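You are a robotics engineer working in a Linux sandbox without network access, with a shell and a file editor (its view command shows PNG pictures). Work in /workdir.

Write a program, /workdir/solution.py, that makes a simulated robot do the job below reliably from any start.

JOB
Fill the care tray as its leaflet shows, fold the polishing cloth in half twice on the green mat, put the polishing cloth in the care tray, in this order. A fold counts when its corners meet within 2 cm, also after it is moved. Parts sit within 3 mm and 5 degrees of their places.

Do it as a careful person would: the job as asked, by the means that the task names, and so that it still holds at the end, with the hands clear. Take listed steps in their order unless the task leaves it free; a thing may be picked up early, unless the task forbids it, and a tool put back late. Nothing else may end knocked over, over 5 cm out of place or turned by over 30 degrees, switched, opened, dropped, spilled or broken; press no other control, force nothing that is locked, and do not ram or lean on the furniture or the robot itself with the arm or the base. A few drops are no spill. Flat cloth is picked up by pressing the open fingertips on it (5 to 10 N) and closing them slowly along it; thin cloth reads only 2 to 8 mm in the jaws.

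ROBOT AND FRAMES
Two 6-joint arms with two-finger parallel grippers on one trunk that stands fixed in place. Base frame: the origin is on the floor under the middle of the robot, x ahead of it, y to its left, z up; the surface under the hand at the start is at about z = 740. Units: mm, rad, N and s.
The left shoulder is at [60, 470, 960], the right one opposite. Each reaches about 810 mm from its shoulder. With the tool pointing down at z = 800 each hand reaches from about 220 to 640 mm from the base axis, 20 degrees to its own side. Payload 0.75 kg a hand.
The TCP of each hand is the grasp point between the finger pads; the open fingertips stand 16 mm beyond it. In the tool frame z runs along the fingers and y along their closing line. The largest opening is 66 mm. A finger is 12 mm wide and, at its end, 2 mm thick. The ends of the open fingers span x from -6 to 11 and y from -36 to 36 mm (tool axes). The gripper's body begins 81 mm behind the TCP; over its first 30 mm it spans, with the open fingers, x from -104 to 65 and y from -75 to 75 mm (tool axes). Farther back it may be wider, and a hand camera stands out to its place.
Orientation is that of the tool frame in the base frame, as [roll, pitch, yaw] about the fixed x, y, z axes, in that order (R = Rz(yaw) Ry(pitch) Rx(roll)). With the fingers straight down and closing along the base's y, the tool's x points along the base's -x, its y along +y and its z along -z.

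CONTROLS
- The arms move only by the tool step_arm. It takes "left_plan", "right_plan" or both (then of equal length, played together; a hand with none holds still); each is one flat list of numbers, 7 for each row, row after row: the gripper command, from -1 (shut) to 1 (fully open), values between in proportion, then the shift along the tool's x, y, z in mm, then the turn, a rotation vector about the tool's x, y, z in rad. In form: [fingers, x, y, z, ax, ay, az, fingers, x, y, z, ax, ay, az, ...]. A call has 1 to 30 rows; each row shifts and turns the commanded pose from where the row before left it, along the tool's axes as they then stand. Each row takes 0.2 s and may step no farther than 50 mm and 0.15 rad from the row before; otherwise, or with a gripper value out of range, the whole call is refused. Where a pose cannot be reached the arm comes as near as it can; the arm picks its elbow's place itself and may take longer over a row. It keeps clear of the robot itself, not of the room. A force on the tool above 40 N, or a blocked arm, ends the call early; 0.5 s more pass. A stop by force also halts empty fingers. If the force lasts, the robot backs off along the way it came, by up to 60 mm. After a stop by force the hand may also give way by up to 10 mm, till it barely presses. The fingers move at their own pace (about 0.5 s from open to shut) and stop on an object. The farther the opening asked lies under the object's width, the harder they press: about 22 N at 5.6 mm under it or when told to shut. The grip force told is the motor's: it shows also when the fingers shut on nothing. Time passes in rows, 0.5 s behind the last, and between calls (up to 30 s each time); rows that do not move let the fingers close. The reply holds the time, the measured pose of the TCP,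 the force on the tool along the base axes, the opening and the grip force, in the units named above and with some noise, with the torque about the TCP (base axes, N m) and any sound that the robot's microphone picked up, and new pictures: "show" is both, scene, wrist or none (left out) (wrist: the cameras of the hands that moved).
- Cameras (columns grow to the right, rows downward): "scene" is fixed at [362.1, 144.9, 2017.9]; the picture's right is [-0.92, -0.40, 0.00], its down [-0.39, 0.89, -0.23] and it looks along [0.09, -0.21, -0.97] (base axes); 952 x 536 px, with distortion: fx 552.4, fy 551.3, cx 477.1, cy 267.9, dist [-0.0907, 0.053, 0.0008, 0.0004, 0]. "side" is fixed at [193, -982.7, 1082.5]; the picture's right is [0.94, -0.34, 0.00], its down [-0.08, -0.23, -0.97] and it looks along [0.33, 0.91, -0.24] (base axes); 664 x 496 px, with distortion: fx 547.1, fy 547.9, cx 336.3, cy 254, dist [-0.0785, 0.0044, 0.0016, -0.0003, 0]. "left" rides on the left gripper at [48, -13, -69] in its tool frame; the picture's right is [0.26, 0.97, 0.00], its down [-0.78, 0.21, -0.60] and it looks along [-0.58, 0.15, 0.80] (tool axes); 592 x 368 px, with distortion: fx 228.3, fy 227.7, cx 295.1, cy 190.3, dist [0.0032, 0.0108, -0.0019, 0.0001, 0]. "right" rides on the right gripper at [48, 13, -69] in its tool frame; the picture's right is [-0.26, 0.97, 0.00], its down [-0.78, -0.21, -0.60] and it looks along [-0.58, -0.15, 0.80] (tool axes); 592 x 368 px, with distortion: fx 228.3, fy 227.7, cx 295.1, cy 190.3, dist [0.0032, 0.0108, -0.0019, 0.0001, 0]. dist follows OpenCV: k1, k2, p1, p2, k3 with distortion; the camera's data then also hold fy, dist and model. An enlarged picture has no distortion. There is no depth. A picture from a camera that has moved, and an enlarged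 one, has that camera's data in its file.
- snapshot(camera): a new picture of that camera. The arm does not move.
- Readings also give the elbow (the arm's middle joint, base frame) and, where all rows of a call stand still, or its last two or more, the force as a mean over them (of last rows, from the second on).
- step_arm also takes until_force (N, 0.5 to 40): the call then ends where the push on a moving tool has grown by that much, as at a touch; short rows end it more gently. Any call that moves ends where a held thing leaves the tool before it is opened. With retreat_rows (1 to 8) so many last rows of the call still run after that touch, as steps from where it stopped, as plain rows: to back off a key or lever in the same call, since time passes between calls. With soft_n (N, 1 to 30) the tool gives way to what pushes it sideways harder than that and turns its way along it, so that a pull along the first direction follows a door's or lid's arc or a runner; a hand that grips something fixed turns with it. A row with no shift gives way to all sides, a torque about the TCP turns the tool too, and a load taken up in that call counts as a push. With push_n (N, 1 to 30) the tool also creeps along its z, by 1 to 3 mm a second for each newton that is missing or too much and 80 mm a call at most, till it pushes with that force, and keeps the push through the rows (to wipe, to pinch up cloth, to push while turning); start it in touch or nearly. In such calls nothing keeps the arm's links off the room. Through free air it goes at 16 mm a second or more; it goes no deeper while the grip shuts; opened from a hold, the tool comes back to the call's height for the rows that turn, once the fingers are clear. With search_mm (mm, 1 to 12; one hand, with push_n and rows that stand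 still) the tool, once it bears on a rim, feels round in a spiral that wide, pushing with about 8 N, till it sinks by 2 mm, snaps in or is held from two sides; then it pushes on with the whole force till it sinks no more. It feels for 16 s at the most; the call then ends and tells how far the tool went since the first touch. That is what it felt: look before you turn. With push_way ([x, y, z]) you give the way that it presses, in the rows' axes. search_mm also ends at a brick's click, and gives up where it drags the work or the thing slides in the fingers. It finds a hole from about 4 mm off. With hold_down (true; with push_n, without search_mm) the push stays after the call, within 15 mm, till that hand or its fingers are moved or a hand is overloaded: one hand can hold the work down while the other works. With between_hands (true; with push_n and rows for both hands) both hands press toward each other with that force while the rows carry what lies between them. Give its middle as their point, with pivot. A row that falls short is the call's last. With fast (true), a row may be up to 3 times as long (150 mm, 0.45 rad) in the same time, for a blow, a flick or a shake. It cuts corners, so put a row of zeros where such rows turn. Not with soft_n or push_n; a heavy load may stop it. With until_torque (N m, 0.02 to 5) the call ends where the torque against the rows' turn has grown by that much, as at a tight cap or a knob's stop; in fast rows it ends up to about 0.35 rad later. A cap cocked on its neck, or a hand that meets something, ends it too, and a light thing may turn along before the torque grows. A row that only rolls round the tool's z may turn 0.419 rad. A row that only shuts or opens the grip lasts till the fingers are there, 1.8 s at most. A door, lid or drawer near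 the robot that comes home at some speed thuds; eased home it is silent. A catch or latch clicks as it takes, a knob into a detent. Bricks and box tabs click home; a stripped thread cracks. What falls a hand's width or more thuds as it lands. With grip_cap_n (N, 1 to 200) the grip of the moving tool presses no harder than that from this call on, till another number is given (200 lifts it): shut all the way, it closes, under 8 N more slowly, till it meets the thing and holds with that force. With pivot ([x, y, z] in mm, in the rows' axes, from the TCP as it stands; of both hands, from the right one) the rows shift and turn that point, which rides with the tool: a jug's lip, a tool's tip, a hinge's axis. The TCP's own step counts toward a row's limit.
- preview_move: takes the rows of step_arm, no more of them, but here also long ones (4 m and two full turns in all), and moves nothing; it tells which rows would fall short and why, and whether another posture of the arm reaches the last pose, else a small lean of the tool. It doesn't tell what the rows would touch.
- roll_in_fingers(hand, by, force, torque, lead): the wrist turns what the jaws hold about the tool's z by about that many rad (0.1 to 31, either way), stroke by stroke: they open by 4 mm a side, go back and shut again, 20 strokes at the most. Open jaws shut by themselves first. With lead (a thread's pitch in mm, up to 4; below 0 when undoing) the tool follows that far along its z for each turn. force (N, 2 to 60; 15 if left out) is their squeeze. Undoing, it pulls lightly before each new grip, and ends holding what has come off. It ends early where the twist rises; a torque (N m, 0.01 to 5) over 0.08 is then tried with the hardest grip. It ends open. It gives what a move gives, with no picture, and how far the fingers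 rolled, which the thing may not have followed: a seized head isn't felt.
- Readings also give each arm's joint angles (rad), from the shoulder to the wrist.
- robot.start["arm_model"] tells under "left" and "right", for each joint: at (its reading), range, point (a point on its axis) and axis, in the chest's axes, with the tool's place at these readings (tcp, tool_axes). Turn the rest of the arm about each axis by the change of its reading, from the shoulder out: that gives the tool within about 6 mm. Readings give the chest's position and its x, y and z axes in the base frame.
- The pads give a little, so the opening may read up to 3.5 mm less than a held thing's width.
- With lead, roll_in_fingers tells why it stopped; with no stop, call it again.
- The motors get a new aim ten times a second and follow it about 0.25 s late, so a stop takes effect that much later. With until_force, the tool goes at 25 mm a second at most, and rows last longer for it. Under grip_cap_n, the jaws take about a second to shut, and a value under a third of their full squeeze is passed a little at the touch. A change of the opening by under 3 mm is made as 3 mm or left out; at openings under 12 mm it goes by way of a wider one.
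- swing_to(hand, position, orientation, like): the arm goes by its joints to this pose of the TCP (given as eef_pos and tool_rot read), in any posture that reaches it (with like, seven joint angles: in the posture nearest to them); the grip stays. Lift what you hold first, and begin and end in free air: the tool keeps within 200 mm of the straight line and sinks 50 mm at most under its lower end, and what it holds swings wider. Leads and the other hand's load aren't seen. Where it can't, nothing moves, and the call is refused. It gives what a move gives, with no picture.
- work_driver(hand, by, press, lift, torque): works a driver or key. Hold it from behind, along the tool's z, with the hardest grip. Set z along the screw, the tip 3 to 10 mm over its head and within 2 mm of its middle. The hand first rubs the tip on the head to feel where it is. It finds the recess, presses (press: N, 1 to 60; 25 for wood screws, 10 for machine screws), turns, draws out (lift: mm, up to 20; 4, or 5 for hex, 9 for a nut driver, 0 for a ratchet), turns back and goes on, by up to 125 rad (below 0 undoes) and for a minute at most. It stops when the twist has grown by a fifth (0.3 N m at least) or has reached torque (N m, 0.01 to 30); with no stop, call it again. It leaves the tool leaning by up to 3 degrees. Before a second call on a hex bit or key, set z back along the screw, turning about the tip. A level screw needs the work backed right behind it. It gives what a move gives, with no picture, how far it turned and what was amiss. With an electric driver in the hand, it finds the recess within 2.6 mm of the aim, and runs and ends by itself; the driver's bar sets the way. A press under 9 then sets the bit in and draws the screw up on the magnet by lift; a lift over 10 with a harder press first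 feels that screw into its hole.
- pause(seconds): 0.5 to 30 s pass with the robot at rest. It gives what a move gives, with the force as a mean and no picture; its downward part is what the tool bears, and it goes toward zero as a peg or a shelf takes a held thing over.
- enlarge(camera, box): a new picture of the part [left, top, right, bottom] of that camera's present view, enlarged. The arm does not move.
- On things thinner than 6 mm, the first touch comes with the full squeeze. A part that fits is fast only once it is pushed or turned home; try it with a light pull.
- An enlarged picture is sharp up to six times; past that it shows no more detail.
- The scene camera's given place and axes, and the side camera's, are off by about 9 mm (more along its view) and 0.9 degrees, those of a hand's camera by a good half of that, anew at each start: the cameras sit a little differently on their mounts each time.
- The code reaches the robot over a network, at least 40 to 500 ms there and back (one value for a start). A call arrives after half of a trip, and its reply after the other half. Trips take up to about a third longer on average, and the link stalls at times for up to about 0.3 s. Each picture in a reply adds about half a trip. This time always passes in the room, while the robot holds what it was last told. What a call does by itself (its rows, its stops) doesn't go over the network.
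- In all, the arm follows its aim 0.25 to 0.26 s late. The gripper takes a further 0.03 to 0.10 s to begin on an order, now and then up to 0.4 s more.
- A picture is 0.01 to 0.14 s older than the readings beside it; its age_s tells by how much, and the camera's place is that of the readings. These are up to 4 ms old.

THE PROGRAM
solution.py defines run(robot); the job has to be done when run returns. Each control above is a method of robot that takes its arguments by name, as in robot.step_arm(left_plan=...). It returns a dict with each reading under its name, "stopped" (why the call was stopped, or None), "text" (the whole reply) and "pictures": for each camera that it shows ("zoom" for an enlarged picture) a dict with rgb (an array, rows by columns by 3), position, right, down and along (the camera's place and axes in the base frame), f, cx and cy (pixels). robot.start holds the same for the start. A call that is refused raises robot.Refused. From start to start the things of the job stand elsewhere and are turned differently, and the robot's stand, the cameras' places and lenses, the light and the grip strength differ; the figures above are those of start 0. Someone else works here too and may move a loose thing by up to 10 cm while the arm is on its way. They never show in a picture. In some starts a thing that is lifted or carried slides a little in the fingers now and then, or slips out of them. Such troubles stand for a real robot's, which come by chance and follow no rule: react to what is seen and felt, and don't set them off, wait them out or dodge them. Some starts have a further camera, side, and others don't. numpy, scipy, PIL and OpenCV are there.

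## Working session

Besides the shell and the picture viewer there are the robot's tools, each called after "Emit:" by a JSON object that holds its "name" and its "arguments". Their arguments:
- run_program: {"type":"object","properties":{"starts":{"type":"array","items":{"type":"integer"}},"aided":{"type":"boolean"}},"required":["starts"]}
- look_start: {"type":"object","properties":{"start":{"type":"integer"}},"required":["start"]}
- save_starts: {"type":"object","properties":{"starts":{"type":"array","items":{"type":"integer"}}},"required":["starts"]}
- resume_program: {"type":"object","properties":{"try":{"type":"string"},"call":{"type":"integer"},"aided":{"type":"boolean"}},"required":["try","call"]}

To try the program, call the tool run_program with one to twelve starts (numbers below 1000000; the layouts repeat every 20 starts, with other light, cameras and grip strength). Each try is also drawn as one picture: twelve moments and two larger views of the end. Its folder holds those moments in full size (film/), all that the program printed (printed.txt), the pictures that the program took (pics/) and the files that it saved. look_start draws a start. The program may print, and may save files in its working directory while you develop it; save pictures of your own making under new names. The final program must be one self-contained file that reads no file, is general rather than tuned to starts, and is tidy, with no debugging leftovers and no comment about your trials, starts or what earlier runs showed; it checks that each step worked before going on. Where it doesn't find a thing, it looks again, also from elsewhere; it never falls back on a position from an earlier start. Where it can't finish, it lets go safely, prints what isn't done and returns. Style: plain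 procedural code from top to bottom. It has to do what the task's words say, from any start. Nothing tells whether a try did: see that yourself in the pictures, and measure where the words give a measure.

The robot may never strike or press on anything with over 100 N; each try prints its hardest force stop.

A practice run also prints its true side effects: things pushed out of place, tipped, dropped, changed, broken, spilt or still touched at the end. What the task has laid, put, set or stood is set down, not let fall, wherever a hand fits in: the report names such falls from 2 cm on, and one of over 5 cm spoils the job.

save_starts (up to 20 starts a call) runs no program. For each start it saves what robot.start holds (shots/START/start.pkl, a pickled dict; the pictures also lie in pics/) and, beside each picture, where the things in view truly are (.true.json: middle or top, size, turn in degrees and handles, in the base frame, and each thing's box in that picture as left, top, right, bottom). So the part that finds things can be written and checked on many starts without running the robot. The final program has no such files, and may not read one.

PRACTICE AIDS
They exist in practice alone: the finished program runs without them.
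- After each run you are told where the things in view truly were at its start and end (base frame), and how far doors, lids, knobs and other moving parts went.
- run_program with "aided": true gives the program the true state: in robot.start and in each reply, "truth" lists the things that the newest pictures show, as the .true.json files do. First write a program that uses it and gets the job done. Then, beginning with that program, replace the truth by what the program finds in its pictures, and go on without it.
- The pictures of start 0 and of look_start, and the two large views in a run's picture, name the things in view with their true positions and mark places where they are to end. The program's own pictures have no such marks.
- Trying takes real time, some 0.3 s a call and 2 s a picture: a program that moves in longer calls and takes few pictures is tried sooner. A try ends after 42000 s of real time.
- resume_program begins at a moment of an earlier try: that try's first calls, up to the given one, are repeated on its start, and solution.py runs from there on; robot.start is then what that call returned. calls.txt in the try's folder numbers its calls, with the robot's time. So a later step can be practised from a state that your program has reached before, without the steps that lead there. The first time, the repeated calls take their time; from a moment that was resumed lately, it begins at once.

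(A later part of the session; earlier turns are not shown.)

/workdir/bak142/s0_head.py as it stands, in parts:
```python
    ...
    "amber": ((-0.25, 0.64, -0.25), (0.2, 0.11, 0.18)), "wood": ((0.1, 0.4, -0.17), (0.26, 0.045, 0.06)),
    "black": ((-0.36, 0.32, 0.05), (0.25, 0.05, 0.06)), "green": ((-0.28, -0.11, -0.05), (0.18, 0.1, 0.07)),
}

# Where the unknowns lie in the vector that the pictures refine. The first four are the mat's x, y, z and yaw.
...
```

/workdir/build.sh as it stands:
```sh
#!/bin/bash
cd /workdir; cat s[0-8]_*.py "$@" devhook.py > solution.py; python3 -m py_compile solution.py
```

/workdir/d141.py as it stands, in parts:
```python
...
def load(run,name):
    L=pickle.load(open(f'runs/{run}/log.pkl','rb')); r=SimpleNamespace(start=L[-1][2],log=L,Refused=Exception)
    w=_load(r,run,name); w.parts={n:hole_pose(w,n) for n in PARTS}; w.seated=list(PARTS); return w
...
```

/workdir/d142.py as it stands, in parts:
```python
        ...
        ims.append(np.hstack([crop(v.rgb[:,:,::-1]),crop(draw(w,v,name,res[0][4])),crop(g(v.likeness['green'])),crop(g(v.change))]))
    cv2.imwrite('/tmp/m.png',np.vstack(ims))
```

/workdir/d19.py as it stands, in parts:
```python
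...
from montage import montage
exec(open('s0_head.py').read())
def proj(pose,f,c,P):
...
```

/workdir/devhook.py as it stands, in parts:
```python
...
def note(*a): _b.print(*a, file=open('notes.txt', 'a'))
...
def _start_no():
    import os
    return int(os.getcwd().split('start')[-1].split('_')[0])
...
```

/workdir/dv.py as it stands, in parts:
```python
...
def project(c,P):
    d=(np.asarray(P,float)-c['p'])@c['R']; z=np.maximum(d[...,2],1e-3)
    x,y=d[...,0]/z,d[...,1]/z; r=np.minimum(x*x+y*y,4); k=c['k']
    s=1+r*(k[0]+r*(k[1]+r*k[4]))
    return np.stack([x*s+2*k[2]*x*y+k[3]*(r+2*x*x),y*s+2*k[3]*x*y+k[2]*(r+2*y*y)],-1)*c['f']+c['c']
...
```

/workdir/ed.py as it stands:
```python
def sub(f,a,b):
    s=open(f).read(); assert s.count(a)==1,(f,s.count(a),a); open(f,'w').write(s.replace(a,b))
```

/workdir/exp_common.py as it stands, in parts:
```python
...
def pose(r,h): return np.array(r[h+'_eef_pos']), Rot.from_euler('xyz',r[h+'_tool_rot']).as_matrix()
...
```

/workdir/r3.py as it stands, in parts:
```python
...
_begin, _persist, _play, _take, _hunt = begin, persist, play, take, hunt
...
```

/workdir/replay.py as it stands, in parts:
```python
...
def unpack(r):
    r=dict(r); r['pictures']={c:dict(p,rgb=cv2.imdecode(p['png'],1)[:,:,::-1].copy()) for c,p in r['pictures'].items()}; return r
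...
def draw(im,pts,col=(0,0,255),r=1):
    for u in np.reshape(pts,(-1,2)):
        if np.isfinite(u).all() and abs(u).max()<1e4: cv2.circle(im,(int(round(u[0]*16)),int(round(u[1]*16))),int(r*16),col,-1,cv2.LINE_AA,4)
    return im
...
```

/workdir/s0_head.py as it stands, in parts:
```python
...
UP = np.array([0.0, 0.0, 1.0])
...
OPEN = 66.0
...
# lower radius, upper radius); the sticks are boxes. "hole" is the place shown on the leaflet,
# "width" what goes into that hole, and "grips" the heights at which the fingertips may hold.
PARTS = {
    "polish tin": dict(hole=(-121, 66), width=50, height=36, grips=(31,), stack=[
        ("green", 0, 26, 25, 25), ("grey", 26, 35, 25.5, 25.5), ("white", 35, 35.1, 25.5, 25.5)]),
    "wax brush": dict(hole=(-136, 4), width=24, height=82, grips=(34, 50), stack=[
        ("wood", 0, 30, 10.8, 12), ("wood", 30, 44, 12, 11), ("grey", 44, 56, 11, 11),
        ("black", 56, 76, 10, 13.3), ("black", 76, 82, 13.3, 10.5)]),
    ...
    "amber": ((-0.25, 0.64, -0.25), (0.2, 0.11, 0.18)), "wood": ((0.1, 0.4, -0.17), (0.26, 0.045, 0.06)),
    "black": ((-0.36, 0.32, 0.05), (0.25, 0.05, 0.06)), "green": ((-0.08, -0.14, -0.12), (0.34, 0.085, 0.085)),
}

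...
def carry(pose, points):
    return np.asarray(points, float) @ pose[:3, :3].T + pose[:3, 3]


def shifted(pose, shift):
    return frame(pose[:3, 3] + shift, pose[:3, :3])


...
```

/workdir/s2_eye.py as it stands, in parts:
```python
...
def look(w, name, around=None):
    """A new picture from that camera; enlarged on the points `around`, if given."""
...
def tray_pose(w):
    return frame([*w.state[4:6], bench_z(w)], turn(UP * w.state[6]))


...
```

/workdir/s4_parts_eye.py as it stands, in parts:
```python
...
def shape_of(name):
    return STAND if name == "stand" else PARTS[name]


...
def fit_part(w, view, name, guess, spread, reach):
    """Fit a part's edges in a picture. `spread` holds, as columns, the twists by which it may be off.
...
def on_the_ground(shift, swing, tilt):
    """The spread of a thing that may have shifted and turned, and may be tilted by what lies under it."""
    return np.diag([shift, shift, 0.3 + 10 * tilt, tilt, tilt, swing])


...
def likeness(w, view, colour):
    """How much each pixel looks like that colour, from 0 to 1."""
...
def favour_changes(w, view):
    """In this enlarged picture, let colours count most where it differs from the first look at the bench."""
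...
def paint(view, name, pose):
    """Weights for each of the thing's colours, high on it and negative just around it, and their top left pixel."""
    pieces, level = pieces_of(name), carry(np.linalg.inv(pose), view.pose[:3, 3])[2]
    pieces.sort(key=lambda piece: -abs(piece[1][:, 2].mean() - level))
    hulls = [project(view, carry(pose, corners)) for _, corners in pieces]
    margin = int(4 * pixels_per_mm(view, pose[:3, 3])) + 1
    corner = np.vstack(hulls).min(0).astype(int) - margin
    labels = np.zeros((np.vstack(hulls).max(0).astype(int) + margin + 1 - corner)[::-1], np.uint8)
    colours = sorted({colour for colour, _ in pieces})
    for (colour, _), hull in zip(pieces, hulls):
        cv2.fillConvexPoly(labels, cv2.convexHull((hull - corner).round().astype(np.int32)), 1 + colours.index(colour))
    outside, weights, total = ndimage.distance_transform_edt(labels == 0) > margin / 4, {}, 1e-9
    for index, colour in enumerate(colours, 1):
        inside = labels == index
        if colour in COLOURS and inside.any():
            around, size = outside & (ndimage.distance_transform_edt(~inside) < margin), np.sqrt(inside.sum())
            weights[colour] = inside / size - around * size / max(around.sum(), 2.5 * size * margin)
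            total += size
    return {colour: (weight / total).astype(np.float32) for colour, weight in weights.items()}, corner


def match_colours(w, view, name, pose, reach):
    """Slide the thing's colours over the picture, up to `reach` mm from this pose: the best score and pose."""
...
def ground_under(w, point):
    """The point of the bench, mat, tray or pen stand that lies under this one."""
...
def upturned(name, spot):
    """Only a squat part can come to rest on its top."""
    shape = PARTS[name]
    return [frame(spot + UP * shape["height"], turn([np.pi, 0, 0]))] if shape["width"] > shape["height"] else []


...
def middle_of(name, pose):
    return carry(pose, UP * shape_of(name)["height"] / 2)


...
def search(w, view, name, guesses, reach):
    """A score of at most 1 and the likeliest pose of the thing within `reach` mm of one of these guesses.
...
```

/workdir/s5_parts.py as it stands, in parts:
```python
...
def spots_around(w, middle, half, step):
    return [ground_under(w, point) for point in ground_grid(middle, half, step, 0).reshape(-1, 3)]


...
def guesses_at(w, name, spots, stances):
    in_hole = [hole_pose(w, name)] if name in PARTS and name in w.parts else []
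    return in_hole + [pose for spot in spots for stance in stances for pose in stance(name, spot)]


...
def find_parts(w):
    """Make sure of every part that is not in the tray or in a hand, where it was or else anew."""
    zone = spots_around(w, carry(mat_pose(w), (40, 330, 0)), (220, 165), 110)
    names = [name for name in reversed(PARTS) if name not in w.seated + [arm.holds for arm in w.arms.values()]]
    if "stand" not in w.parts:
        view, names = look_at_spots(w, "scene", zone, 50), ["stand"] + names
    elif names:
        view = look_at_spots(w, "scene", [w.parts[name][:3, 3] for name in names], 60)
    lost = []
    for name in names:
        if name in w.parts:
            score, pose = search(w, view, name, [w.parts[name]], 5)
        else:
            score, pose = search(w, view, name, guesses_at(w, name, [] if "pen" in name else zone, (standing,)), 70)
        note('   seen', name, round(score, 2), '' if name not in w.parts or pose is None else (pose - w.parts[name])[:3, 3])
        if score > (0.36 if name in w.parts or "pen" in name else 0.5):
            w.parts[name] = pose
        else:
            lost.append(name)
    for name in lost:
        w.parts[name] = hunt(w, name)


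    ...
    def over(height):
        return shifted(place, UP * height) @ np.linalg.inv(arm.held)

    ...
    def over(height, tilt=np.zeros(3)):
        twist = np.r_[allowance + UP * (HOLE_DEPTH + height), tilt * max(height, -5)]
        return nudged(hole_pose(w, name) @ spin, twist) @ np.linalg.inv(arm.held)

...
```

```bash
cd /workdir && python3 - <<'E'
from ed import sub
sub('s5_parts.py','''    for name in lost:
''','''    for name in sorted(lost, key=lambda name: name not in w.taken_from):
''')
E
cat > d145.py <<'E'
from d144 import *
tag,name,w,P,true,tilt=pickle.load(gzip.open('v/hunts/642_66.pkl')); ims=[]
for box,r in P[1:3]:
    w.robot=SimpleNamespace(enlarge=lambda **k:unpack(r)); v=look(w,'scene',true[None]+[[0,0,0],[9,9,9]]); favour_changes(w,v)
    spots=spots_around(w,true,(100,100),100)
    s,p=search(w,v,name,guesses_at(w,name,spots,(standing,lying,upturned)),60); print(s,middle_of(name,p)-true)
    g=upturned(name,ground_under(w,true))[0]; fit,e=fit_part(w,v,name,g,on_the_ground(3,.4,.002),3); print(e,middle_of(name,fit)-true,match_colours(w,v,name,fit,0)[0],match_colours(w,v,name,p,0)[0])
    W,c=paint(v,name,fit); t=v.tint[c[1]:,c[0]:][:W['green'].shape[0],:W['green'].shape[1]][W['green']>0]-w.casts['scene']; print(np.percentile(t,(10,50,90),axis=0).T)
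    c=project(v,true).astype(int); crop=lambda im: cv2.resize(cv2.getRectSubPix(np.ascontiguousarray(im),(120,120),(float(c[0]),float(c[1]))),None,fx=2.5,fy=2.5,interpolation=cv2.INTER_NEAREST)
    g=lambda a: np.repeat((a*255).clip(0,255).astype(np.uint8)[...,None],3,2)
    ims.append(np.hstack([crop(v.rgb[:,:,::-1]),crop(draw(w,v,name,fit)),crop(draw(w,v,name,p)),crop(g(v.likeness['green']))]))
cv2.imwrite('/tmp/m.png',ims[0])
E
python3 d145.py
```

```text
0.5725021174745712 [10.17 11.84 -0.29]
0.6118421052631579 [ 1.26 -0.02  0.6 ] 0.47836107 0.5598261
[[ 0.1   0.33  0.34]
 [-0.12 -0.1   0.25]
 [-0.22 -0.09 -0.07]]
0.537338298531409 [10.3  11.72 -0.3 ]
0.5460526315789473 [ 1.13 -0.28  0.6 ] 0.46959978 0.5463369
[[ 0.1   0.33  0.34]
 [-0.12 -0.1   0.26]
 [-0.22 -0.09 -0.07]]
```

View /tmp/m.png

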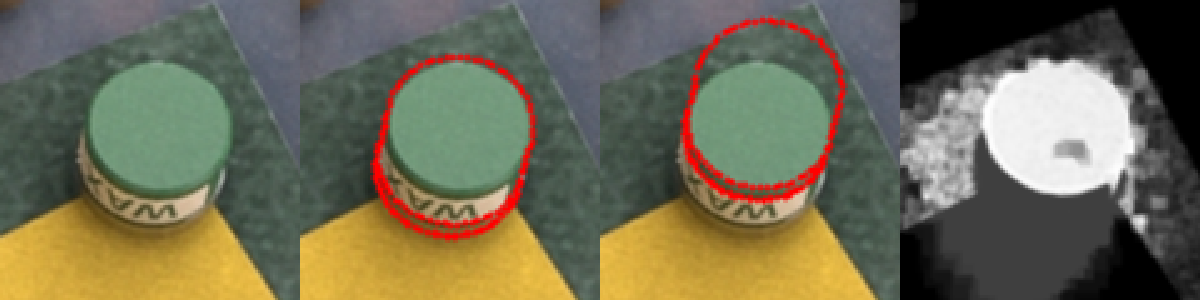

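```bash
cd /workdir && cp s0_head.py /tmp/s0_before.py && python3 - <<'E'
from ed import sub
sub('s0_head.py','''        ("green", 0, 26, 25, 25), ("grey", 26, 35, 25.5, 25.5), ("white", 35, 35.1, 25.5, 25.5)]),''','''        ("green", 0, 2, 23, 25), ("green", 2, 26, 25, 25),
        ("grey", 26, 35, 25.5, 25.5), ("white", 35, 35.1, 25.5, 25.5)]),''')
E
python3 d144.py 640_75 640_88 641_122 642_66 643_77 645_103 645_91 648_65 649_78 655_78 655_90 656_65 656_91 658_78 658_90 802_0
echo first sightings; for r in 138 141 144; do for d in runs/${r}_*; do grep -m1 "seen polish tin" $d/notes.txt | awk '{printf "%s ", $4}'; done; echo; done
```

```text
640_75 ptin t1/0 0.82 1; 640_88 ptin t1/0 0.77 1; 641_122 ptin t1/0 0.74 1; 642_66 ptin t179/180 0.59 16 BAD; 643_77 ptin t0/0 0.74 1; 645_103 ptin t1/2 0.61 2; 645_91 ptin t1/1 0.75 2; 648_65 ptin t0/0 0.75 1; 649_78 ptin t1/0 0.84 1; 655_78 ptin t0/0 0.79 1; 655_90 ptin t1/0 0.79 1; 656_65 ptin t0/0 0.74 0; 656_91 ptin t1/0 0.39 2; 658_78 ptin t1/0 0.78 1; 658_90 ptin t1/0 0.72 1; 802_0 ptin t85/85 0.66 2
first sightings
0.73 0.73 0.69 0.75 0.76 0.76 0.72 0.8 0.8 0.73 0.72 
0.72 0.95 0.74 0.75 0.74 0.84 0.77 0.75 0.75 0.67 0.61 
0.74 0.62 0.55 0.75 0.54 0.71 0.72 0.67 0.78 0.73 0.74 0.87 
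```

```bash
cd /workdir && cp /tmp/s0_before.py s0_head.py && python3 - <<'E'
from ed import sub
sub('s0_head.py','''"green": ((-0.08, -0.14, -0.12), (0.34, 0.085, 0.085)),
''','''"green": ((-0.28, -0.11, -0.05), (0.18, 0.1, 0.07)),
    "lit green": ((0.14, -0.14, -0.14), (0.28, 0.075, 0.075)),
''')
sub('s4_parts_eye.py','''    pieces.sort(key=lambda piece: -abs(piece[1][:, 2].mean() - level))
''','''    if pose[2, 2] < 0.9:
        pieces = [("lit green" if colour == "green" else colour, corners) for colour, corners in pieces]
    pieces.sort(key=lambda piece: -abs(piece[1][:, 2].mean() - level))
''')
E
python3 d144.py 640_75 640_88 641_122 642_66 643_77 645_103 645_91 648_65 649_78 655_78 655_90 656_65 656_91 658_78 658_90 802_0; python3 d142.py | grep "search\|seen polish"
```

```text
640_75 ptin t1/0 0.83 1; 640_88 ptin t1/0 0.76 1; 641_122 ptin t1/0 0.73 1; 642_66 ptin t179/180 0.62 15 BAD; 643_77 ptin t0/0 0.74 1; 645_103 ptin t1/2 0.63 2; 645_91 ptin t1/1 0.71 2; 648_65 ptin t0/0 0.68 1; 649_78 ptin t1/0 0.84 1; 655_78 ptin t0/0 0.79 1; 655_90 ptin t1/0 0.79 1; 656_65 ptin t0/0 0.71 1; 656_91 ptin t1/0 0.76 2; 658_78 ptin t1/0 0.73 1; 658_90 ptin t1/0 0.69 1; 802_0 ptin t85/88 0.51 14 BAD
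   seen polish tin 0.63 
096_zoom search 0.5430076191900794 (array([ 352.25, -189.22,  768.51]), array([0.02, 1.  , 0.06]))
097_zoom search 0.49766731434362915 (array([ 352.46, -201.63,  764.98]), array([-0.11, -0.99,  0.04]))
```

```bash
cd /workdir && cat > d145.py <<'E'
from d144 import *
tag,name,w,P,true,tilt=pickle.load(gzip.open('v/hunts/802_0.pkl')); ims=[]
for box,r in P[0:2]:
    w.robot=SimpleNamespace(enlarge=lambda **k:unpack(r)); v=look(w,'scene',true[None]+[[0,0,0],[9,9,9]]); favour_changes(w,v)
    spots=spots_around(w,w.parts[name][:3,3],(100,100),100); F=[]
    def fp(w,view,name,pose,*a):
        r=fit_part(w,view,name,pose,*a); F.append((pose,*r)); return r
    dd2.fit_part=fp
    s,p=search(w,v,name,guesses_at(w,name,spots,(standing,lying,upturned)),60); print(s,middle_of(name,p)-true)
    for g,f,e in F:
        if np.linalg.norm(middle_of(name,g)-true)<20 and g[1,2]>0.8: print('  ',middle_of(name,g)-true,g[:3,2],'->',middle_of(name,f)-true,f[:3,2],round(e,2),round(match_colours(w,v,name,f,0)[0],2))
E
python3 d145.py
```

```text
0.5090307009402277 [ -1.45 -14.19  -1.47]
   [  1.83 -11.52  -2.  ] [0. 1. 0.] -> [ -1.12 -11.87  -0.84] [0.   1.   0.06] 0.51 0.43
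   [  1.83 -11.52  -2.  ] [0. 1. 0.] -> [ -1.1  -12.79  -1.42] [0.01 1.   0.03] 0.47 0.44
   [ 2.98 -7.12 -2.  ] [0.26 0.97 0.  ] -> [ 1.53 -6.73 -2.57] [ 0.2   0.98 -0.03] 0.36 0.46
   [ 2.98 -7.12 -2.  ] [0.26 0.97 0.  ] -> [-0.86 -5.17 -2.51] [ 0.05  1.   -0.03] 0.54 0.38
   [ 2.61 -9.93 -2.  ] [-0.26  0.97  0.  ] -> [  2.57 -11.21  -2.86] [-0.29  0.96 -0.05] 0.29 0.44
   [ 2.61 -9.93 -2.  ] [-0.26  0.97  0.  ] -> [ 1.69 -9.59 -4.08] [-0.17  0.98 -0.11] 0.35 0.46
   [ 3.   -9.13 -2.  ] [0.5  0.87 0.  ] -> [ 1.56 -7.33 -1.84] [0.48 0.87 0.01] 0.28 0.4
   [ 3.   -9.13 -2.  ] [0.5  0.87 0.  ] -> [ 2.26 -6.73 -2.  ] [0.52 0.86 0.  ] 0.29 0.38
   [ 3.   -9.13 -2.  ] [-0.5   0.87  0.  ] -> [ 4.38 -8.41 -2.08] [-0.51  0.86 -0.  ] 0.24 0.37
   [ 3.   -9.13 -2.  ] [-0.5   0.87  0.  ] -> [ 2.27 -8.34 -2.96] [-0.5   0.86 -0.05] 0.23 0.39
0.501911843719077 [ -1.22 -14.29  -1.45]
   [  1.83 -11.52  -2.  ] [0. 1. 0.] -> [ -1.22 -11.76  -0.74] [0.01 1.   0.07] 0.49 0.44
   [  1.83 -11.52  -2.  ] [0. 1. 0.] -> [ -0.98 -13.29  -1.68] [0.   1.   0.02] 0.51 0.44
   [ 2.98 -7.12 -2.  ] [0.26 0.97 0.  ] -> [ 2.62 -7.21 -2.69] [ 0.2   0.98 -0.04] 0.4 0.46
   [ 2.98 -7.12 -2.  ] [0.26 0.97 0.  ] -> [ 1.84 -6.99 -2.66] [ 0.21  0.98 -0.03] 0.37 0.45
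   [  3.03 -11.15  -2.  ] [-0.26  0.97  0.  ] -> [  2.57 -11.15  -2.51] [-0.29  0.96 -0.03] 0.3 0.44
   [  3.03 -11.15  -2.  ] [-0.26  0.97  0.  ] -> [  2.44 -11.53  -4.66] [-0.22  0.97 -0.15] 0.32 0.5
   [  3.42 -10.35  -2.  ] [0.5  0.87 0.  ] -> [ 2.6  -8.86 -2.04] [ 0.44  0.9  -0.  ] 0.26 0.42
   [  3.42 -10.35  -2.  ] [0.5  0.87 0.  ] -> [ 2.33 -8.21 -1.89] [0.47 0.88 0.01] 0.25 0.41
   [ 3.   -9.13 -2.  ] [-0.5   0.87  0.  ] -> [ 4.06 -8.61 -1.98] [-0.48  0.88  0.  ] 0.24 0.39
   [ 3.   -9.13 -2.  ] [-0.5   0.87  0.  ] -> [ 1.34 -8.17 -2.84] [-0.5   0.86 -0.05] 0.23 0.4
```

```bash
cd /workdir && python3 - <<'E'
from ed import sub
sub('s4_parts_eye.py','''    if pose[2, 2] < 0.9:
        pieces = [("lit green" if colour == "green" else colour, corners) for colour, corners in pieces]
''','''    if pose[2, 2] < 0.9 and "fallen" in shape_of(name):
        pieces = [(colour, corners) for colour, (_, corners) in zip(PARTS[name]["fallen"], pieces)]
''')
sub('s0_head.py','''width=50, height=36, grips=(31,), stack=[''','''width=50, height=36, grips=(31,), fallen=("lit green", "white", "grey"), stack=[''')
sub('s0_head.py','''the heights at which the fingertips may hold.
''','''the heights at which the fingertips may hold.
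# The shiny tin shows other colours when it has "fallen" over.
''')
E
python3 d144.py 640_75 640_88 641_122 642_66 643_77 645_103 645_91 648_65 649_78 655_78 655_90 656_65 656_91 658_78 658_90 802_0; python3 d142.py | grep "search\|seen polish"; sed -i 's/fallen=("lit green", "white", "grey")/fallen=("lit green", "grey", "grey")/' s0_head.py;  python3 d144.py 642_66 802_0; python3 d142.py | grep "search"
```

```text
640_75 ptin t1/0 0.83 1; 640_88 ptin t1/0 0.76 1; 641_122 ptin t1/0 0.73 1; 642_66 ptin t179/180 0.51 6; 643_77 ptin t0/0 0.74 1; 645_103 ptin t1/2 0.63 2; 645_91 ptin t1/1 0.71 2; 648_65 ptin t0/0 0.68 1; 649_78 ptin t1/0 0.84 1; 655_78 ptin t0/0 0.79 1; 655_90 ptin t1/0 0.79 1; 656_65 ptin t0/0 0.71 1; 656_91 ptin t1/0 0.67 2; 658_78 ptin t1/0 0.73 1; 658_90 ptin t1/0 0.69 1; 802_0 ptin t85/85 0.82 2
   seen polish tin 0.63 
096_zoom search 0.8251713451533988 (array([ 352.42, -188.44,  768.87]), array([-0.  ,  1.  ,  0.08]))
097_zoom search 0.8140549498162898 (array([ 352.39, -188.58,  768.83]), array([-0.  ,  1.  ,  0.08]))
642_66 ptin t179/180 0.61 15 BAD; 802_0 ptin t85/85 0.80 2
096_zoom search 0.7989541752819974 (array([ 352.48, -188.47,  768.79]), array([-0.01,  1.  ,  0.08]))
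097_zoom search 0.7928433422242723 (array([ 352.43, -188.59,  768.76]), array([-0.  ,  1.  ,  0.08]))
```

```bash
cd /workdir && sed -i 's/fallen=("lit green", "grey", "grey")/fallen=("lit green", "white", "grey")/' s0_head.py && cat > r4.py <<'E'

# after r3.py: tin and bottle only; drops near the tray's wall
_play3, _run3 = play, run
def play(w, tracks, gaps=None, **options):
    if _start_no() == 642: return _play3(w, tracks, gaps, **options)
    hand, w.fresh = getattr(w, 'fresh', None), None
    if _start_no() != 802 and hand == 'right' and hand in tracks and w.arms[hand].holds == 'polish tin' and len(tracks[hand]) > 9 and len(w.dropped) < 3:
        name = w.arms[hand].holds; y = 106 + w.rng.uniform(-15, 35)
        ys = [carry(np.linalg.inv(tray_pose(w)), (p @ w.arms[hand].held)[:3, 3])[1] for p in tracks[hand]]
        n = int(np.argmin(np.abs(np.subtract(ys, y)))); track = tracks[hand][:n] + [shifted(tracks[hand][n], tray_pose(w)[:3, 1] * (y - ys[n]))]
        w.dropped.append(name); w.unsaved = True; w.tries = 0; note('DROP', name, hand, 'row', round(y), '', len(w.robot.log))
        return _play(w, {hand: track + track[-1:] * 6}, {hand: [0] * (n - 1) + [OPEN] * 4 + [OPEN] * 4}) if False else _drop(w, hand, track)
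    return _play(w, tracks, gaps, **options)
def _drop(w, hand, track):
    up = [shifted(track[-1], UP * z) for z in (0, 0, 0, 15, 35, 55, 70, 70, 70, 70, 70)]
    return _play(w, {hand: track + up}, {hand: [0] * (len(track) - 1) + [OPEN] * 8 + [0] * 4})
def run(robot):
    global PARTS
    class P(dict):
        def __iter__(s): return iter(['polish tin']) if __import__('sys')._getframe(1).f_code is _run3.__code__ else dict.__iter__(s)
    PARTS = P(PARTS); _run3(robot)
E
./build.sh r3.py r4.py
```

```text
(no output)
```

Emit:
{"name": "run_program", "arguments": {"starts": [802,642,640,641,643,645,648,649,653,655], "aided": true}}

```text
start 802: the program ran to its end; ended at 153 s after 80 calls; force stops 0; side effects: none; picture: runs/145_start802/film.png
truly, at the start (base frame, mm): polish tin middle [659.0, 257.0, 758.0], turned -84.0 degrees; oil bottle middle [430.0, 317.0, 784.0], turned -110.0 degrees; wax brush middle [576.0, 201.0, 781.0], turned 81.0 degrees; beech touch up pen middle [500.0, 220.0, 792.0], turned -90.0 degrees; white touch up pen middle [500.0, 300.0, 792.0], turned -90.0 degrees; beech filler stick middle [585.0, 294.0, 770.0], turned -67.0 degrees; white filler stick middle [360.0, 213.0, 770.0], turned 85.0 degrees; polishing cloth middle [479.0, -26.0, 745.0], its own corners [[321.0, 93.0, 743.0], [353.0, -183.0, 743.0], [636.0, -136.0, 743.0], [608.0, 118.0, 743.0]], 94% lying open; green mat top [470.0, -15.0, 742.0], turned -90.0 degrees; care tray top [526.0, -320.0, 744.0], turned -90.0 degrees; care tray middle [470.0, -320.0, 755.0], turned -90.0 degrees; small drawer box middle [570.0, 580.0, 762.0], turned -90.0 degrees
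truly, at the end (base frame, mm): polish tin middle [348.0, -255.0, 764.0], turned -135.0 degrees; oil bottle middle [430.0, 317.0, 784.0], turned -110.0 degrees; wax brush middle [576.0, 201.0, 781.0], turned 81.0 degrees; beech touch up pen middle [500.0, 220.0, 792.0], turned -90.0 degrees; white touch up pen middle [500.0, 300.0, 792.0], turned -90.0 degrees; beech filler stick middle [585.0, 294.0, 770.0], turned -67.0 degrees; white filler stick middle [360.0, 213.0, 770.0], turned 85.0 degrees; polishing cloth middle [479.0, -26.0, 744.0], its own corners [[321.0, 94.0, 743.0], [353.0, -183.0, 743.0], [636.0, -136.0, 743.0], [608.0, 118.0, 743.0]], 94% lying open; green mat top [470.0, -15.0, 742.0], turned -90.0 degrees; care tray top [526.0, -320.0, 744.0], turned -90.0 degrees; care tray middle [470.0, -320.0, 755.0], turned -90.0 degrees; riser side middle [365.0, -630.0, 780.0], turned 90.0 degrees; riser divider middle [435.0, -630.0, 780.0], turned 90.0 degrees; small drawer box middle [570.0, 580.0, 762.0], turned -90.0 degrees; riser side middle [505.0, -630.0, 780.0], turned 90.0 degrees
cpu 12.7

start 642: the program ran to its end; ended at 341 s after 143 calls; force stops 0; side effects: none; picture: runs/145_start642/film.png
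truly, at the start (base frame, mm): polish tin middle [659.0, 257.0, 758.0], turned -84.0 degrees; oil bottle middle [431.0, 317.0, 784.0], turned -110.0 degrees; wax brush middle [576.0, 201.0, 781.0], turned 81.0 degrees; beech touch up pen middle [500.0, 220.0, 792.0], turned -90.0 degrees; white touch up pen middle [500.0, 300.0, 792.0], turned -90.0 degrees; beech filler stick middle [585.0, 294.0, 770.0], turned -67.0 degrees; white filler stick middle [360.0, 213.0, 770.0], turned 85.0 degrees; polishing cloth middle [479.0, -26.0, 745.0], its own corners [[321.0, 93.0, 743.0], [353.0, -183.0, 743.0], [636.0, -136.0, 743.0], [608.0, 118.0, 743.0]], 94% lying open; green mat top [470.0, -15.0, 742.0], turned -90.0 degrees; care tray top [526.0, -320.0, 744.0], turned -90.0 degrees; care tray middle [470.0, -320.0, 755.0], turned -90.0 degrees
truly, at the end (base frame, mm): polish tin middle [348.0, -254.0, 764.0], turned 167.0 degrees; oil bottle middle [431.0, 317.0, 784.0], turned -110.0 degrees; wax brush middle [588.0, 249.0, 752.0], turned -146.0 degrees; beech touch up pen middle [500.0, 220.0, 792.0], turned -90.0 degrees; white touch up pen middle [500.0, 300.0, 792.0], turned -90.0 degrees; beech filler stick middle [585.0, 294.0, 770.0], turned -66.0 degrees; white filler stick middle [360.0, 213.0, 770.0], turned 85.0 degrees; polishing cloth middle [479.0, -26.0, 744.0], its own corners [[321.0, 94.0, 743.0], [353.0, -183.0, 743.0], [636.0, -136.0, 743.0], [608.0, 118.0, 743.0]], 94% lying open; green mat top [470.0, -15.0, 742.0], turned -90.0 degrees; care tray top [526.0, -320.0, 744.0], turned -90.0 degrees; care tray middle [470.0, -320.0, 755.0], turned -90.0 degrees; riser side middle [365.0, -630.0, 780.0], turned 90.0 degrees; riser divider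 middle [435.0, -630.0, 780.0], turned 90.0 degrees; small drawer box middle [570.0, 580.0, 762.0], turned -90.0 degrees; riser side middle [505.0, -630.0, 780.0], turned 90.0 degrees
cpu 43.7

start 640: the program ran to its end; ended at 174 s after 89 calls; force stops 0; side effects: none; picture: runs/145_start640/film.png
truly, at the start (base frame, mm): polish tin middle [408.0, 77.0, 759.0], turned 51.0 degrees; oil bottle middle [417.0, 250.0, 784.0], turned 156.0 degrees; wax brush middle [477.0, 109.0, 781.0], turned 90.0 degrees; beech touch up pen middle [550.0, 120.0, 792.0], turned -90.0 degrees; white touch up pen middle [550.0, 200.0, 792.0], turned -90.0 degrees; beech filler stick middle [453.0, 163.0, 770.0], turned -42.0 degrees; white filler stick middle [630.0, 123.0, 770.0], turned 21.0 degrees; polishing cloth middle [532.0, -113.0, 744.0], its own corners [[380.0, 14.0, 743.0], [397.0, -263.0, 743.0], [683.0, -231.0, 743.0], [668.0, 24.0, 743.0]], 94% lying open; green mat top [520.0, -115.0, 742.0], turned -90.0 degrees; care tray top [576.0, -420.0, 744.0], turned -90.0 degrees; care tray middle [520.0, -420.0, 755.0], turned -90.0 degrees; small drawer box middle [620.0, 480.0, 762.0], turned -90.0 degrees
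truly, at the end (base frame, mm): polish tin middle [397.0, -354.0, 764.0], turned -14.0 degrees; oil bottle middle [417.0, 250.0, 784.0], turned 156.0 degrees; wax brush middle [477.0, 109.0, 781.0], turned 90.0 degrees; beech touch up pen middle [550.0, 120.0, 792.0], turned -90.0 degrees; white touch up pen middle [550.0, 200.0, 792.0], turned -90.0 degrees; beech filler stick middle [453.0, 163.0, 770.0], turned -42.0 degrees; white filler stick middle [630.0, 123.0, 770.0], turned 21.0 degrees; polishing cloth middle [532.0, -113.0, 744.0], its own corners [[382.0, 22.0, 743.0], [398.0, -263.0, 743.0], [683.0, -231.0, 743.0], [668.0, 24.0, 743.0]], 94% lying open; green mat top [520.0, -115.0, 742.0], turned -90.0 degrees; care tray top [576.0, -420.0, 744.0], turned -90.0 degrees; care tray middle [520.0, -420.0, 755.0], turned -90.0 degrees; riser side middle [415.0, -730.0, 780.0], turned 90.0 degrees; riser divider middle [485.0, -730.0, 780.0], turned 90.0 degrees; riser side middle [555.0, -730.0, 780.0], turned 90.0 degrees
cpu 20.1

start 641: the program ran to its end; ended at 197 s after 92 calls; force stops 0; side effects: none; picture: runs/145_start641/film.png
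truly, at the start (base frame, mm): polish tin middle [390.0, 226.0, 758.0], turned -56.0 degrees; oil bottle middle [627.0, 172.0, 784.0], turned 140.0 degrees; wax brush middle [643.0, 236.0, 781.0], turned -105.0 degrees; beech touch up pen middle [500.0, 170.0, 792.0], turned -90.0 degrees; white touch up pen middle [500.0, 250.0, 792.0], turned -90.0 degrees; beech filler stick middle [301.0, 187.0, 770.0], turned 121.0 degrees; white filler stick middle [412.0, 150.0, 770.0], turned -106.0 degrees; polishing cloth middle [482.0, -29.0, 744.0], its own corners [[330.0, 98.0, 743.0], [348.0, -179.0, 743.0], [633.0, -147.0, 743.0], [618.0, 108.0, 743.0]], 94% lying open; green mat top [470.0, -65.0, 742.0], turned -90.0 degrees; care tray top [526.0, -370.0, 744.0], turned -90.0 degrees; care tray middle [470.0, -370.0, 755.0], turned -90.0 degrees; small drawer box middle [570.0, 530.0, 762.0], turned -90.0 degrees
truly, at the end (base frame, mm): polish tin middle [348.0, -305.0, 764.0], turned -85.0 degrees; oil bottle middle [627.0, 172.0, 784.0], turned 140.0 degrees; wax brush middle [643.0, 236.0, 781.0], turned -105.0 degrees; beech touch up pen middle [500.0, 170.0, 792.0], turned -90.0 degrees; white touch up pen middle [500.0, 250.0, 792.0], turned -90.0 degrees; beech filler stick middle [301.0, 187.0, 770.0], turned 121.0 degrees; white filler stick middle [412.0, 150.0, 770.0], turned -106.0 degrees; polishing cloth middle [482.0, -29.0, 744.0], its own corners [[330.0, 99.0, 743.0], [348.0, -179.0, 743.0], [633.0, -147.0, 743.0], [618.0, 108.0, 743.0]], 94% lying open; green mat top [470.0, -65.0, 742.0], turned -90.0 degrees; care tray top [526.0, -370.0, 744.0], turned -90.0 degrees; care tray middle [470.0, -370.0, 755.0], turned -90.0 degrees;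 riser side middle [365.0, -680.0, 780.0], turned 90.0 degrees; riser divider middle [435.0, -680.0, 780.0], turned 90.0 degrees; small drawer box middle [570.0, 530.0, 762.0], turned -90.0 degrees; riser side middle [505.0, -680.0, 780.0], turned 90.0 degrees
cpu 19.9

start 643: the program ran to its end; ended at 184 s after 90 calls; force stops 0; side effects: none; picture: runs/145_start643/film.png
truly, at the start (base frame, mm): polish tin middle [368.0, 330.0, 758.0], turned -145.0 degrees; oil bottle middle [591.0, 291.0, 784.0], turned 178.0 degrees; wax brush middle [396.0, 414.0, 781.0], turned 82.0 degrees; beech touch up pen middle [500.0, 270.0, 792.0], turned -90.0 degrees; white touch up pen middle [500.0, 350.0, 792.0], turned -90.0 degrees; beech filler stick middle [426.0, 256.0, 770.0], turned -60.0 degrees; white filler stick middle [314.0, 255.0, 770.0], turned 44.0 degrees; polishing cloth middle [479.0, 44.0, 744.0], its own corners [[339.0, 185.0, 743.0], [331.0, -93.0, 743.0], [618.0, -88.0, 743.0], [627.0, 168.0, 743.0]], 94% lying open; green mat top [470.0, 35.0, 742.0], turned -90.0 degrees; care tray top [526.0, -270.0, 744.0], turned -90.0 degrees; care tray middle [470.0, -270.0, 755.0], turned -90.0 degrees
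truly, at the end (base frame, mm): polish tin middle [348.0, -205.0, 764.0], turned 148.0 degrees; oil bottle middle [591.0, 291.0, 784.0], turned 178.0 degrees; wax brush middle [396.0, 414.0, 781.0], turned 82.0 degrees; beech touch up pen middle [500.0, 270.0, 792.0], turned -90.0 degrees; white touch up pen middle [500.0, 350.0, 792.0], turned -90.0 degrees; beech filler stick middle [426.0, 256.0, 770.0], turned -60.0 degrees; white filler stick middle [314.0, 255.0, 770.0], turned 44.0 degrees; polishing cloth middle [479.0, 44.0, 744.0], its own corners [[339.0, 185.0, 743.0], [332.0, -93.0, 743.0], [618.0, -88.0, 743.0], [627.0, 168.0, 743.0]], 94% lying open; green mat top [470.0, 35.0, 742.0], turned -90.0 degrees; care tray top [526.0, -270.0, 744.0], turned -90.0 degrees; care tray middle [470.0, -270.0, 755.0], turned -90.0 degrees; riser side middle [365.0, -580.0, 780.0], turned 90.0 degrees; riser divider middle [435.0, -580.0, 780.0], turned 90.0 degrees; small drawer box middle [570.0, 630.0, 762.0], turned -90.0 degrees; riser side middle [505.0, -580.0, 780.0], turned 90.0 degrees
cpu 14.9

start 645: the program ran to its end; ended at 360 s after 151 calls; force stops 0; side effects: none; picture: runs/145_start645/film.png
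truly, at the start (base frame, mm): polish tin middle [612.0, 318.0, 758.0], turned -7.0 degrees; oil bottle middle [294.0, 393.0, 784.0], turned -30.0 degrees; wax brush middle [376.0, 255.0, 781.0], turned -67.0 degrees; beech touch up pen middle [450.0, 220.0, 792.0], turned -90.0 degrees; white touch up pen middle [450.0, 300.0, 792.0], turned -90.0 degrees; beech filler stick middle [528.0, 281.0, 770.0], turned -44.0 degrees; white filler stick middle [427.0, 367.0, 770.0], turned -178.0 degrees; polishing cloth middle [425.0, -5.0, 744.0], its own corners [[283.0, 133.0, 743.0], [280.0, -144.0, 743.0], [566.0, -134.0, 743.0], [571.0, 122.0, 743.0]], 93% lying open; green mat top [420.0, -15.0, 742.0], turned -90.0 degrees; care tray top [476.0, -320.0, 744.0], turned -90.0 degrees; care tray middle [420.0, -320.0, 755.0], turned -90.0 degrees
truly, at the end (base frame, mm): polish tin middle [297.0, -255.0, 764.0], turned -81.0 degrees; oil bottle middle [294.0, 393.0, 784.0], turned -30.0 degrees; wax brush middle [376.0, 255.0, 781.0], turned -67.0 degrees; beech touch up pen middle [450.0, 220.0, 792.0], turned -90.0 degrees; white touch up pen middle [450.0, 300.0, 792.0], turned -90.0 degrees; beech filler stick middle [528.0, 281.0, 770.0], turned -44.0 degrees; white filler stick middle [427.0, 367.0, 770.0], turned -178.0 degrees; polishing cloth middle [424.0, -7.0, 744.0], its own corners [[283.0, 136.0, 743.0], [278.0, -149.0, 743.0], [565.0, -136.0, 743.0], [571.0, 121.0, 743.0]], 95% lying open; green mat top [420.0, -15.0, 742.0], turned -90.0 degrees; care tray top [476.0, -320.0, 744.0], turned -90.0 degrees; care tray middle [420.0, -320.0, 755.0], turned -90.0 degrees; small drawer box middle [520.0, 580.0, 762.0], turned -90.0 degrees; riser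 side middle [315.0, -630.0, 780.0], turned 90.0 degrees; riser divider middle [385.0, -630.0, 780.0], turned 90.0 degrees; riser side middle [455.0, -630.0, 780.0], turned 90.0 degrees
cpu 75.0

start 648: the program ran to its end; ended at 364 s after 166 calls; force stops 0; side effects: none; picture: runs/145_start648/film.png
truly, at the start (base frame, mm): polish tin middle [384.0, 371.0, 758.0], turned 94.0 degrees; oil bottle middle [541.0, 319.0, 784.0], turned -16.0 degrees; wax brush middle [461.0, 475.0, 781.0], turned 172.0 degrees; beech touch up pen middle [500.0, 320.0, 792.0], turned -90.0 degrees; white touch up pen middle [500.0, 400.0, 792.0], turned -90.0 degrees; beech filler stick middle [667.0, 292.0, 770.0], turned 77.0 degrees; white filler stick middle [645.0, 460.0, 770.0], turned -85.0 degrees; polishing cloth middle [481.0, 89.0, 744.0], its own corners [[327.0, 214.0, 743.0], [349.0, -63.0, 743.0], [634.0, -27.0, 743.0], [615.0, 228.0, 743.0]], 94% lying open; green mat top [470.0, 85.0, 742.0], turned -90.0 degrees; care tray top [526.0, -220.0, 744.0], turned -90.0 degrees; care tray middle [470.0, -220.0, 755.0], turned -90.0 degrees
truly, at the end (base frame, mm): polish tin middle [347.0, -154.0, 764.0], turned -108.0 degrees; oil bottle middle [541.0, 319.0, 784.0], turned -16.0 degrees; wax brush middle [461.0, 475.0, 781.0], turned 172.0 degrees; beech touch up pen middle [500.0, 320.0, 792.0], turned -90.0 degrees; white touch up pen middle [500.0, 400.0, 792.0], turned -90.0 degrees; beech filler stick middle [667.0, 292.0, 770.0], turned 77.0 degrees; white filler stick middle [645.0, 460.0, 770.0], turned -85.0 degrees; polishing cloth middle [481.0, 88.0, 744.0], its own corners [[327.0, 214.0, 743.0], [350.0, -64.0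, 743.0], [634.0, -27.0, 743.0], [615.0, 228.0, 743.0]], 94% lying open; green mat top [470.0, 85.0, 742.0], turned -90.0 degrees; care tray top [526.0, -220.0, 744.0], turned -90.0 degrees; care tray middle [470.0, -220.0, 755.0], turned -90.0 degrees; riser side middle [365.0, -530.0, 780.0], turned 90.0 degrees; riser divider middle [435.0, -530.0, 780.0], turned 90.0 degrees; riser side middle [505.0, -530.0, 780.0], turned 90.0 degrees; small drawer box middle [570.0, 680.0, 762.0], turned -90.0 degrees
cpu 74.3

start 649: the program ran to its end; ended at 185 s after 89 calls; force stops 0; side effects: none; picture: runs/145_start649/film.png
truly, at the start (base frame, mm): polish tin middle [462.0, 392.0, 758.0], turned 62.0 degrees; oil bottle middle [323.0, 239.0, 784.0], turned -144.0 degrees; wax brush middle [681.0, 169.0, 781.0], turned -97.0 degrees; beech touch up pen middle [500.0, 220.0, 792.0], turned -90.0 degrees; white touch up pen middle [500.0, 300.0, 792.0], turned -90.0 degrees; beech filler stick middle [340.0, 292.0, 770.0], turned 137.0 degrees; white filler stick middle [430.0, 268.0, 770.0], turned -160.0 degrees; polishing cloth middle [475.0, -32.0, 744.0], its own corners [[315.0, 85.0, 743.0], [351.0, -191.0, 743.0], [633.0, -140.0, 743.0], [602.0, 114.0, 743.0]], 94% lying open; green mat top [470.0, -15.0, 742.0], turned -90.0 degrees; care tray top [526.0, -320.0, 744.0], turned -90.0 degrees; care tray middle [470.0, -320.0, 755.0], turned -90.0 degrees
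truly, at the end (base frame, mm): polish tin middle [348.0, -255.0, 764.0], turned -19.0 degrees; oil bottle middle [323.0, 239.0, 784.0], turned -144.0 degrees; wax brush middle [681.0, 169.0, 781.0], turned -97.0 degrees; beech touch up pen middle [500.0, 220.0, 792.0], turned -90.0 degrees; white touch up pen middle [500.0, 300.0, 792.0], turned -90.0 degrees; beech filler stick middle [340.0, 292.0, 770.0], turned 137.0 degrees; white filler stick middle [430.0, 268.0, 770.0], turned -160.0 degrees; polishing cloth middle [475.0, -32.0, 744.0], its own corners [[317.0, 92.0, 743.0], [351.0, -191.0, 743.0], [633.0, -140.0, 743.0], [602.0, 114.0, 743.0]], 94% lying open; green mat top [470.0, -15.0, 742.0], turned -90.0 degrees; care tray top [526.0, -320.0, 744.0], turned -90.0 degrees; care tray middle [470.0, -320.0, 755.0], turned -90.0 degrees; riser side middle [365.0, -630.0, 780.0], turned 90.0 degrees; riser divider middle [435.0, -630.0, 780.0], turned 90.0 degrees; riser side middle [505.0, -630.0, 780.0], turned 90.0 degrees; small drawer box middle [570.0, 580.0, 762.0], turned -90.0 degrees
cpu 14.8

start 653: the program ran to its end; ended at 189 s after 91 calls; force stops 0; side effects: none; picture: runs/145_start653/film.png
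truly, at the start (base frame, mm): polish tin middle [644.0, 268.0, 758.0], turned -165.0 degrees; oil bottle middle [691.0, 182.0, 784.0], turned -3.0 degrees; wax brush middle [467.0, 283.0, 781.0], turned -112.0 degrees; beech touch up pen middle [550.0, 220.0, 792.0], turned -90.0 degrees; white touch up pen middle [550.0, 300.0, 792.0], turned -90.0 degrees; beech filler stick middle [400.0, 352.0, 770.0], turned -49.0 degrees; white filler stick middle [613.0, 350.0, 770.0], turned -53.0 degrees; polishing cloth middle [528.0, -30.0, 744.0], its own corners [[375.0, 96.0, 743.0], [394.0, -181.0, 743.0], [679.0, -148.0, 743.0], [664.0, 108.0, 743.0]], 94% lying open; green mat top [520.0, -15.0, 742.0], turned -90.0 degrees; care tray top [576.0, -320.0, 744.0], turned -90.0 degrees; care tray middle [520.0, -320.0, 755.0], turned -90.0 degrees
truly, at the end (base frame, mm): polish tin middle [398.0, -255.0, 764.0], turned -146.0 degrees; oil bottle middle [691.0, 182.0, 784.0], turned -3.0 degrees; wax brush middle [467.0, 283.0, 781.0], turned -112.0 degrees; beech touch up pen middle [550.0, 220.0, 792.0], turned -90.0 degrees; white touch up pen middle [550.0, 300.0, 792.0], turned -90.0 degrees; beech filler stick middle [400.0, 352.0, 770.0], turned -49.0 degrees; white filler stick middle [613.0, 350.0, 770.0], turned -53.0 degrees; polishing cloth middle [528.0, -30.0, 744.0], its own corners [[376.0, 98.0, 743.0], [395.0, -181.0, 743.0], [679.0, -148.0, 743.0], [664.0, 108.0, 743.0]], 94% lying open; green mat top [520.0, -15.0, 742.0], turned -90.0 degrees; care tray top [576.0, -320.0, 744.0], turned -90.0 degrees; care tray middle [520.0, -320.0, 755.0], turned -90.0 degrees; riser side middle [415.0, -630.0, 780.0], turned 90.0 degrees; riser divider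 middle [485.0, -630.0, 780.0], turned 90.0 degrees; riser side middle [555.0, -630.0, 780.0], turned 90.0 degrees; small drawer box middle [620.0, 580.0, 762.0], turned -90.0 degrees
cpu 19.9

start 655: the program ran to its end; ended at 260 s after 115 calls; force stops 0; side effects: none; picture: runs/145_start655/film.png
truly, at the start (base frame, mm): polish tin middle [390.0, 294.0, 758.0], turned 108.0 degrees; oil bottle middle [647.0, 421.0, 784.0], turned -108.0 degrees; wax brush middle [400.0, 411.0, 781.0], turned 1.0 degrees; beech touch up pen middle [550.0, 270.0, 792.0], turned -90.0 degrees; white touch up pen middle [550.0, 350.0, 792.0], turned -90.0 degrees; beech filler stick middle [559.0, 443.0, 770.0], turned -35.0 degrees; white filler stick middle [465.0, 431.0, 770.0], turned -3.0 degrees; polishing cloth middle [518.0, 74.0, 744.0], its own corners [[364.0, 198.0, 743.0], [387.0, -79.0, 743.0], [671.0, -41.0, 743.0], [651.0, 214.0, 743.0]], 94% lying open; green mat top [520.0, 35.0, 742.0], turned -90.0 degrees; care tray top [576.0, -270.0, 744.0], turned -90.0 degrees; care tray middle [520.0, -270.0, 755.0], turned -90.0 degrees
truly, at the end (base frame, mm): polish tin middle [398.0, -204.0, 764.0], turned 95.0 degrees; oil bottle middle [647.0, 421.0, 784.0], turned -108.0 degrees; wax brush middle [400.0, 411.0, 781.0], turned 1.0 degrees; beech touch up pen middle [550.0, 270.0, 792.0], turned -90.0 degrees; white touch up pen middle [550.0, 350.0, 792.0], turned -90.0 degrees; beech filler stick middle [559.0, 443.0, 770.0], turned -35.0 degrees; white filler stick middle [465.0, 431.0, 770.0], turned -3.0 degrees; polishing cloth middle [518.0, 74.0, 744.0], its own corners [[364.0, 198.0, 743.0], [387.0, -79.0,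 743.0], [671.0, -41.0, 743.0], [651.0, 214.0, 743.0]], 94% lying open; green mat top [520.0, 35.0, 742.0], turned -90.0 degrees; care tray top [576.0, -270.0, 744.0], turned -90.0 degrees; care tray middle [520.0, -270.0, 755.0], turned -90.0 degrees; riser side middle [415.0, -580.0, 780.0], turned 90.0 degrees; riser divider middle [485.0, -580.0, 780.0], turned 90.0 degrees; riser side middle [555.0, -580.0, 780.0], turned 90.0 degrees; small drawer box middle [620.0, 630.0, 762.0], turned -90.0 degrees
cpu 63.9
```

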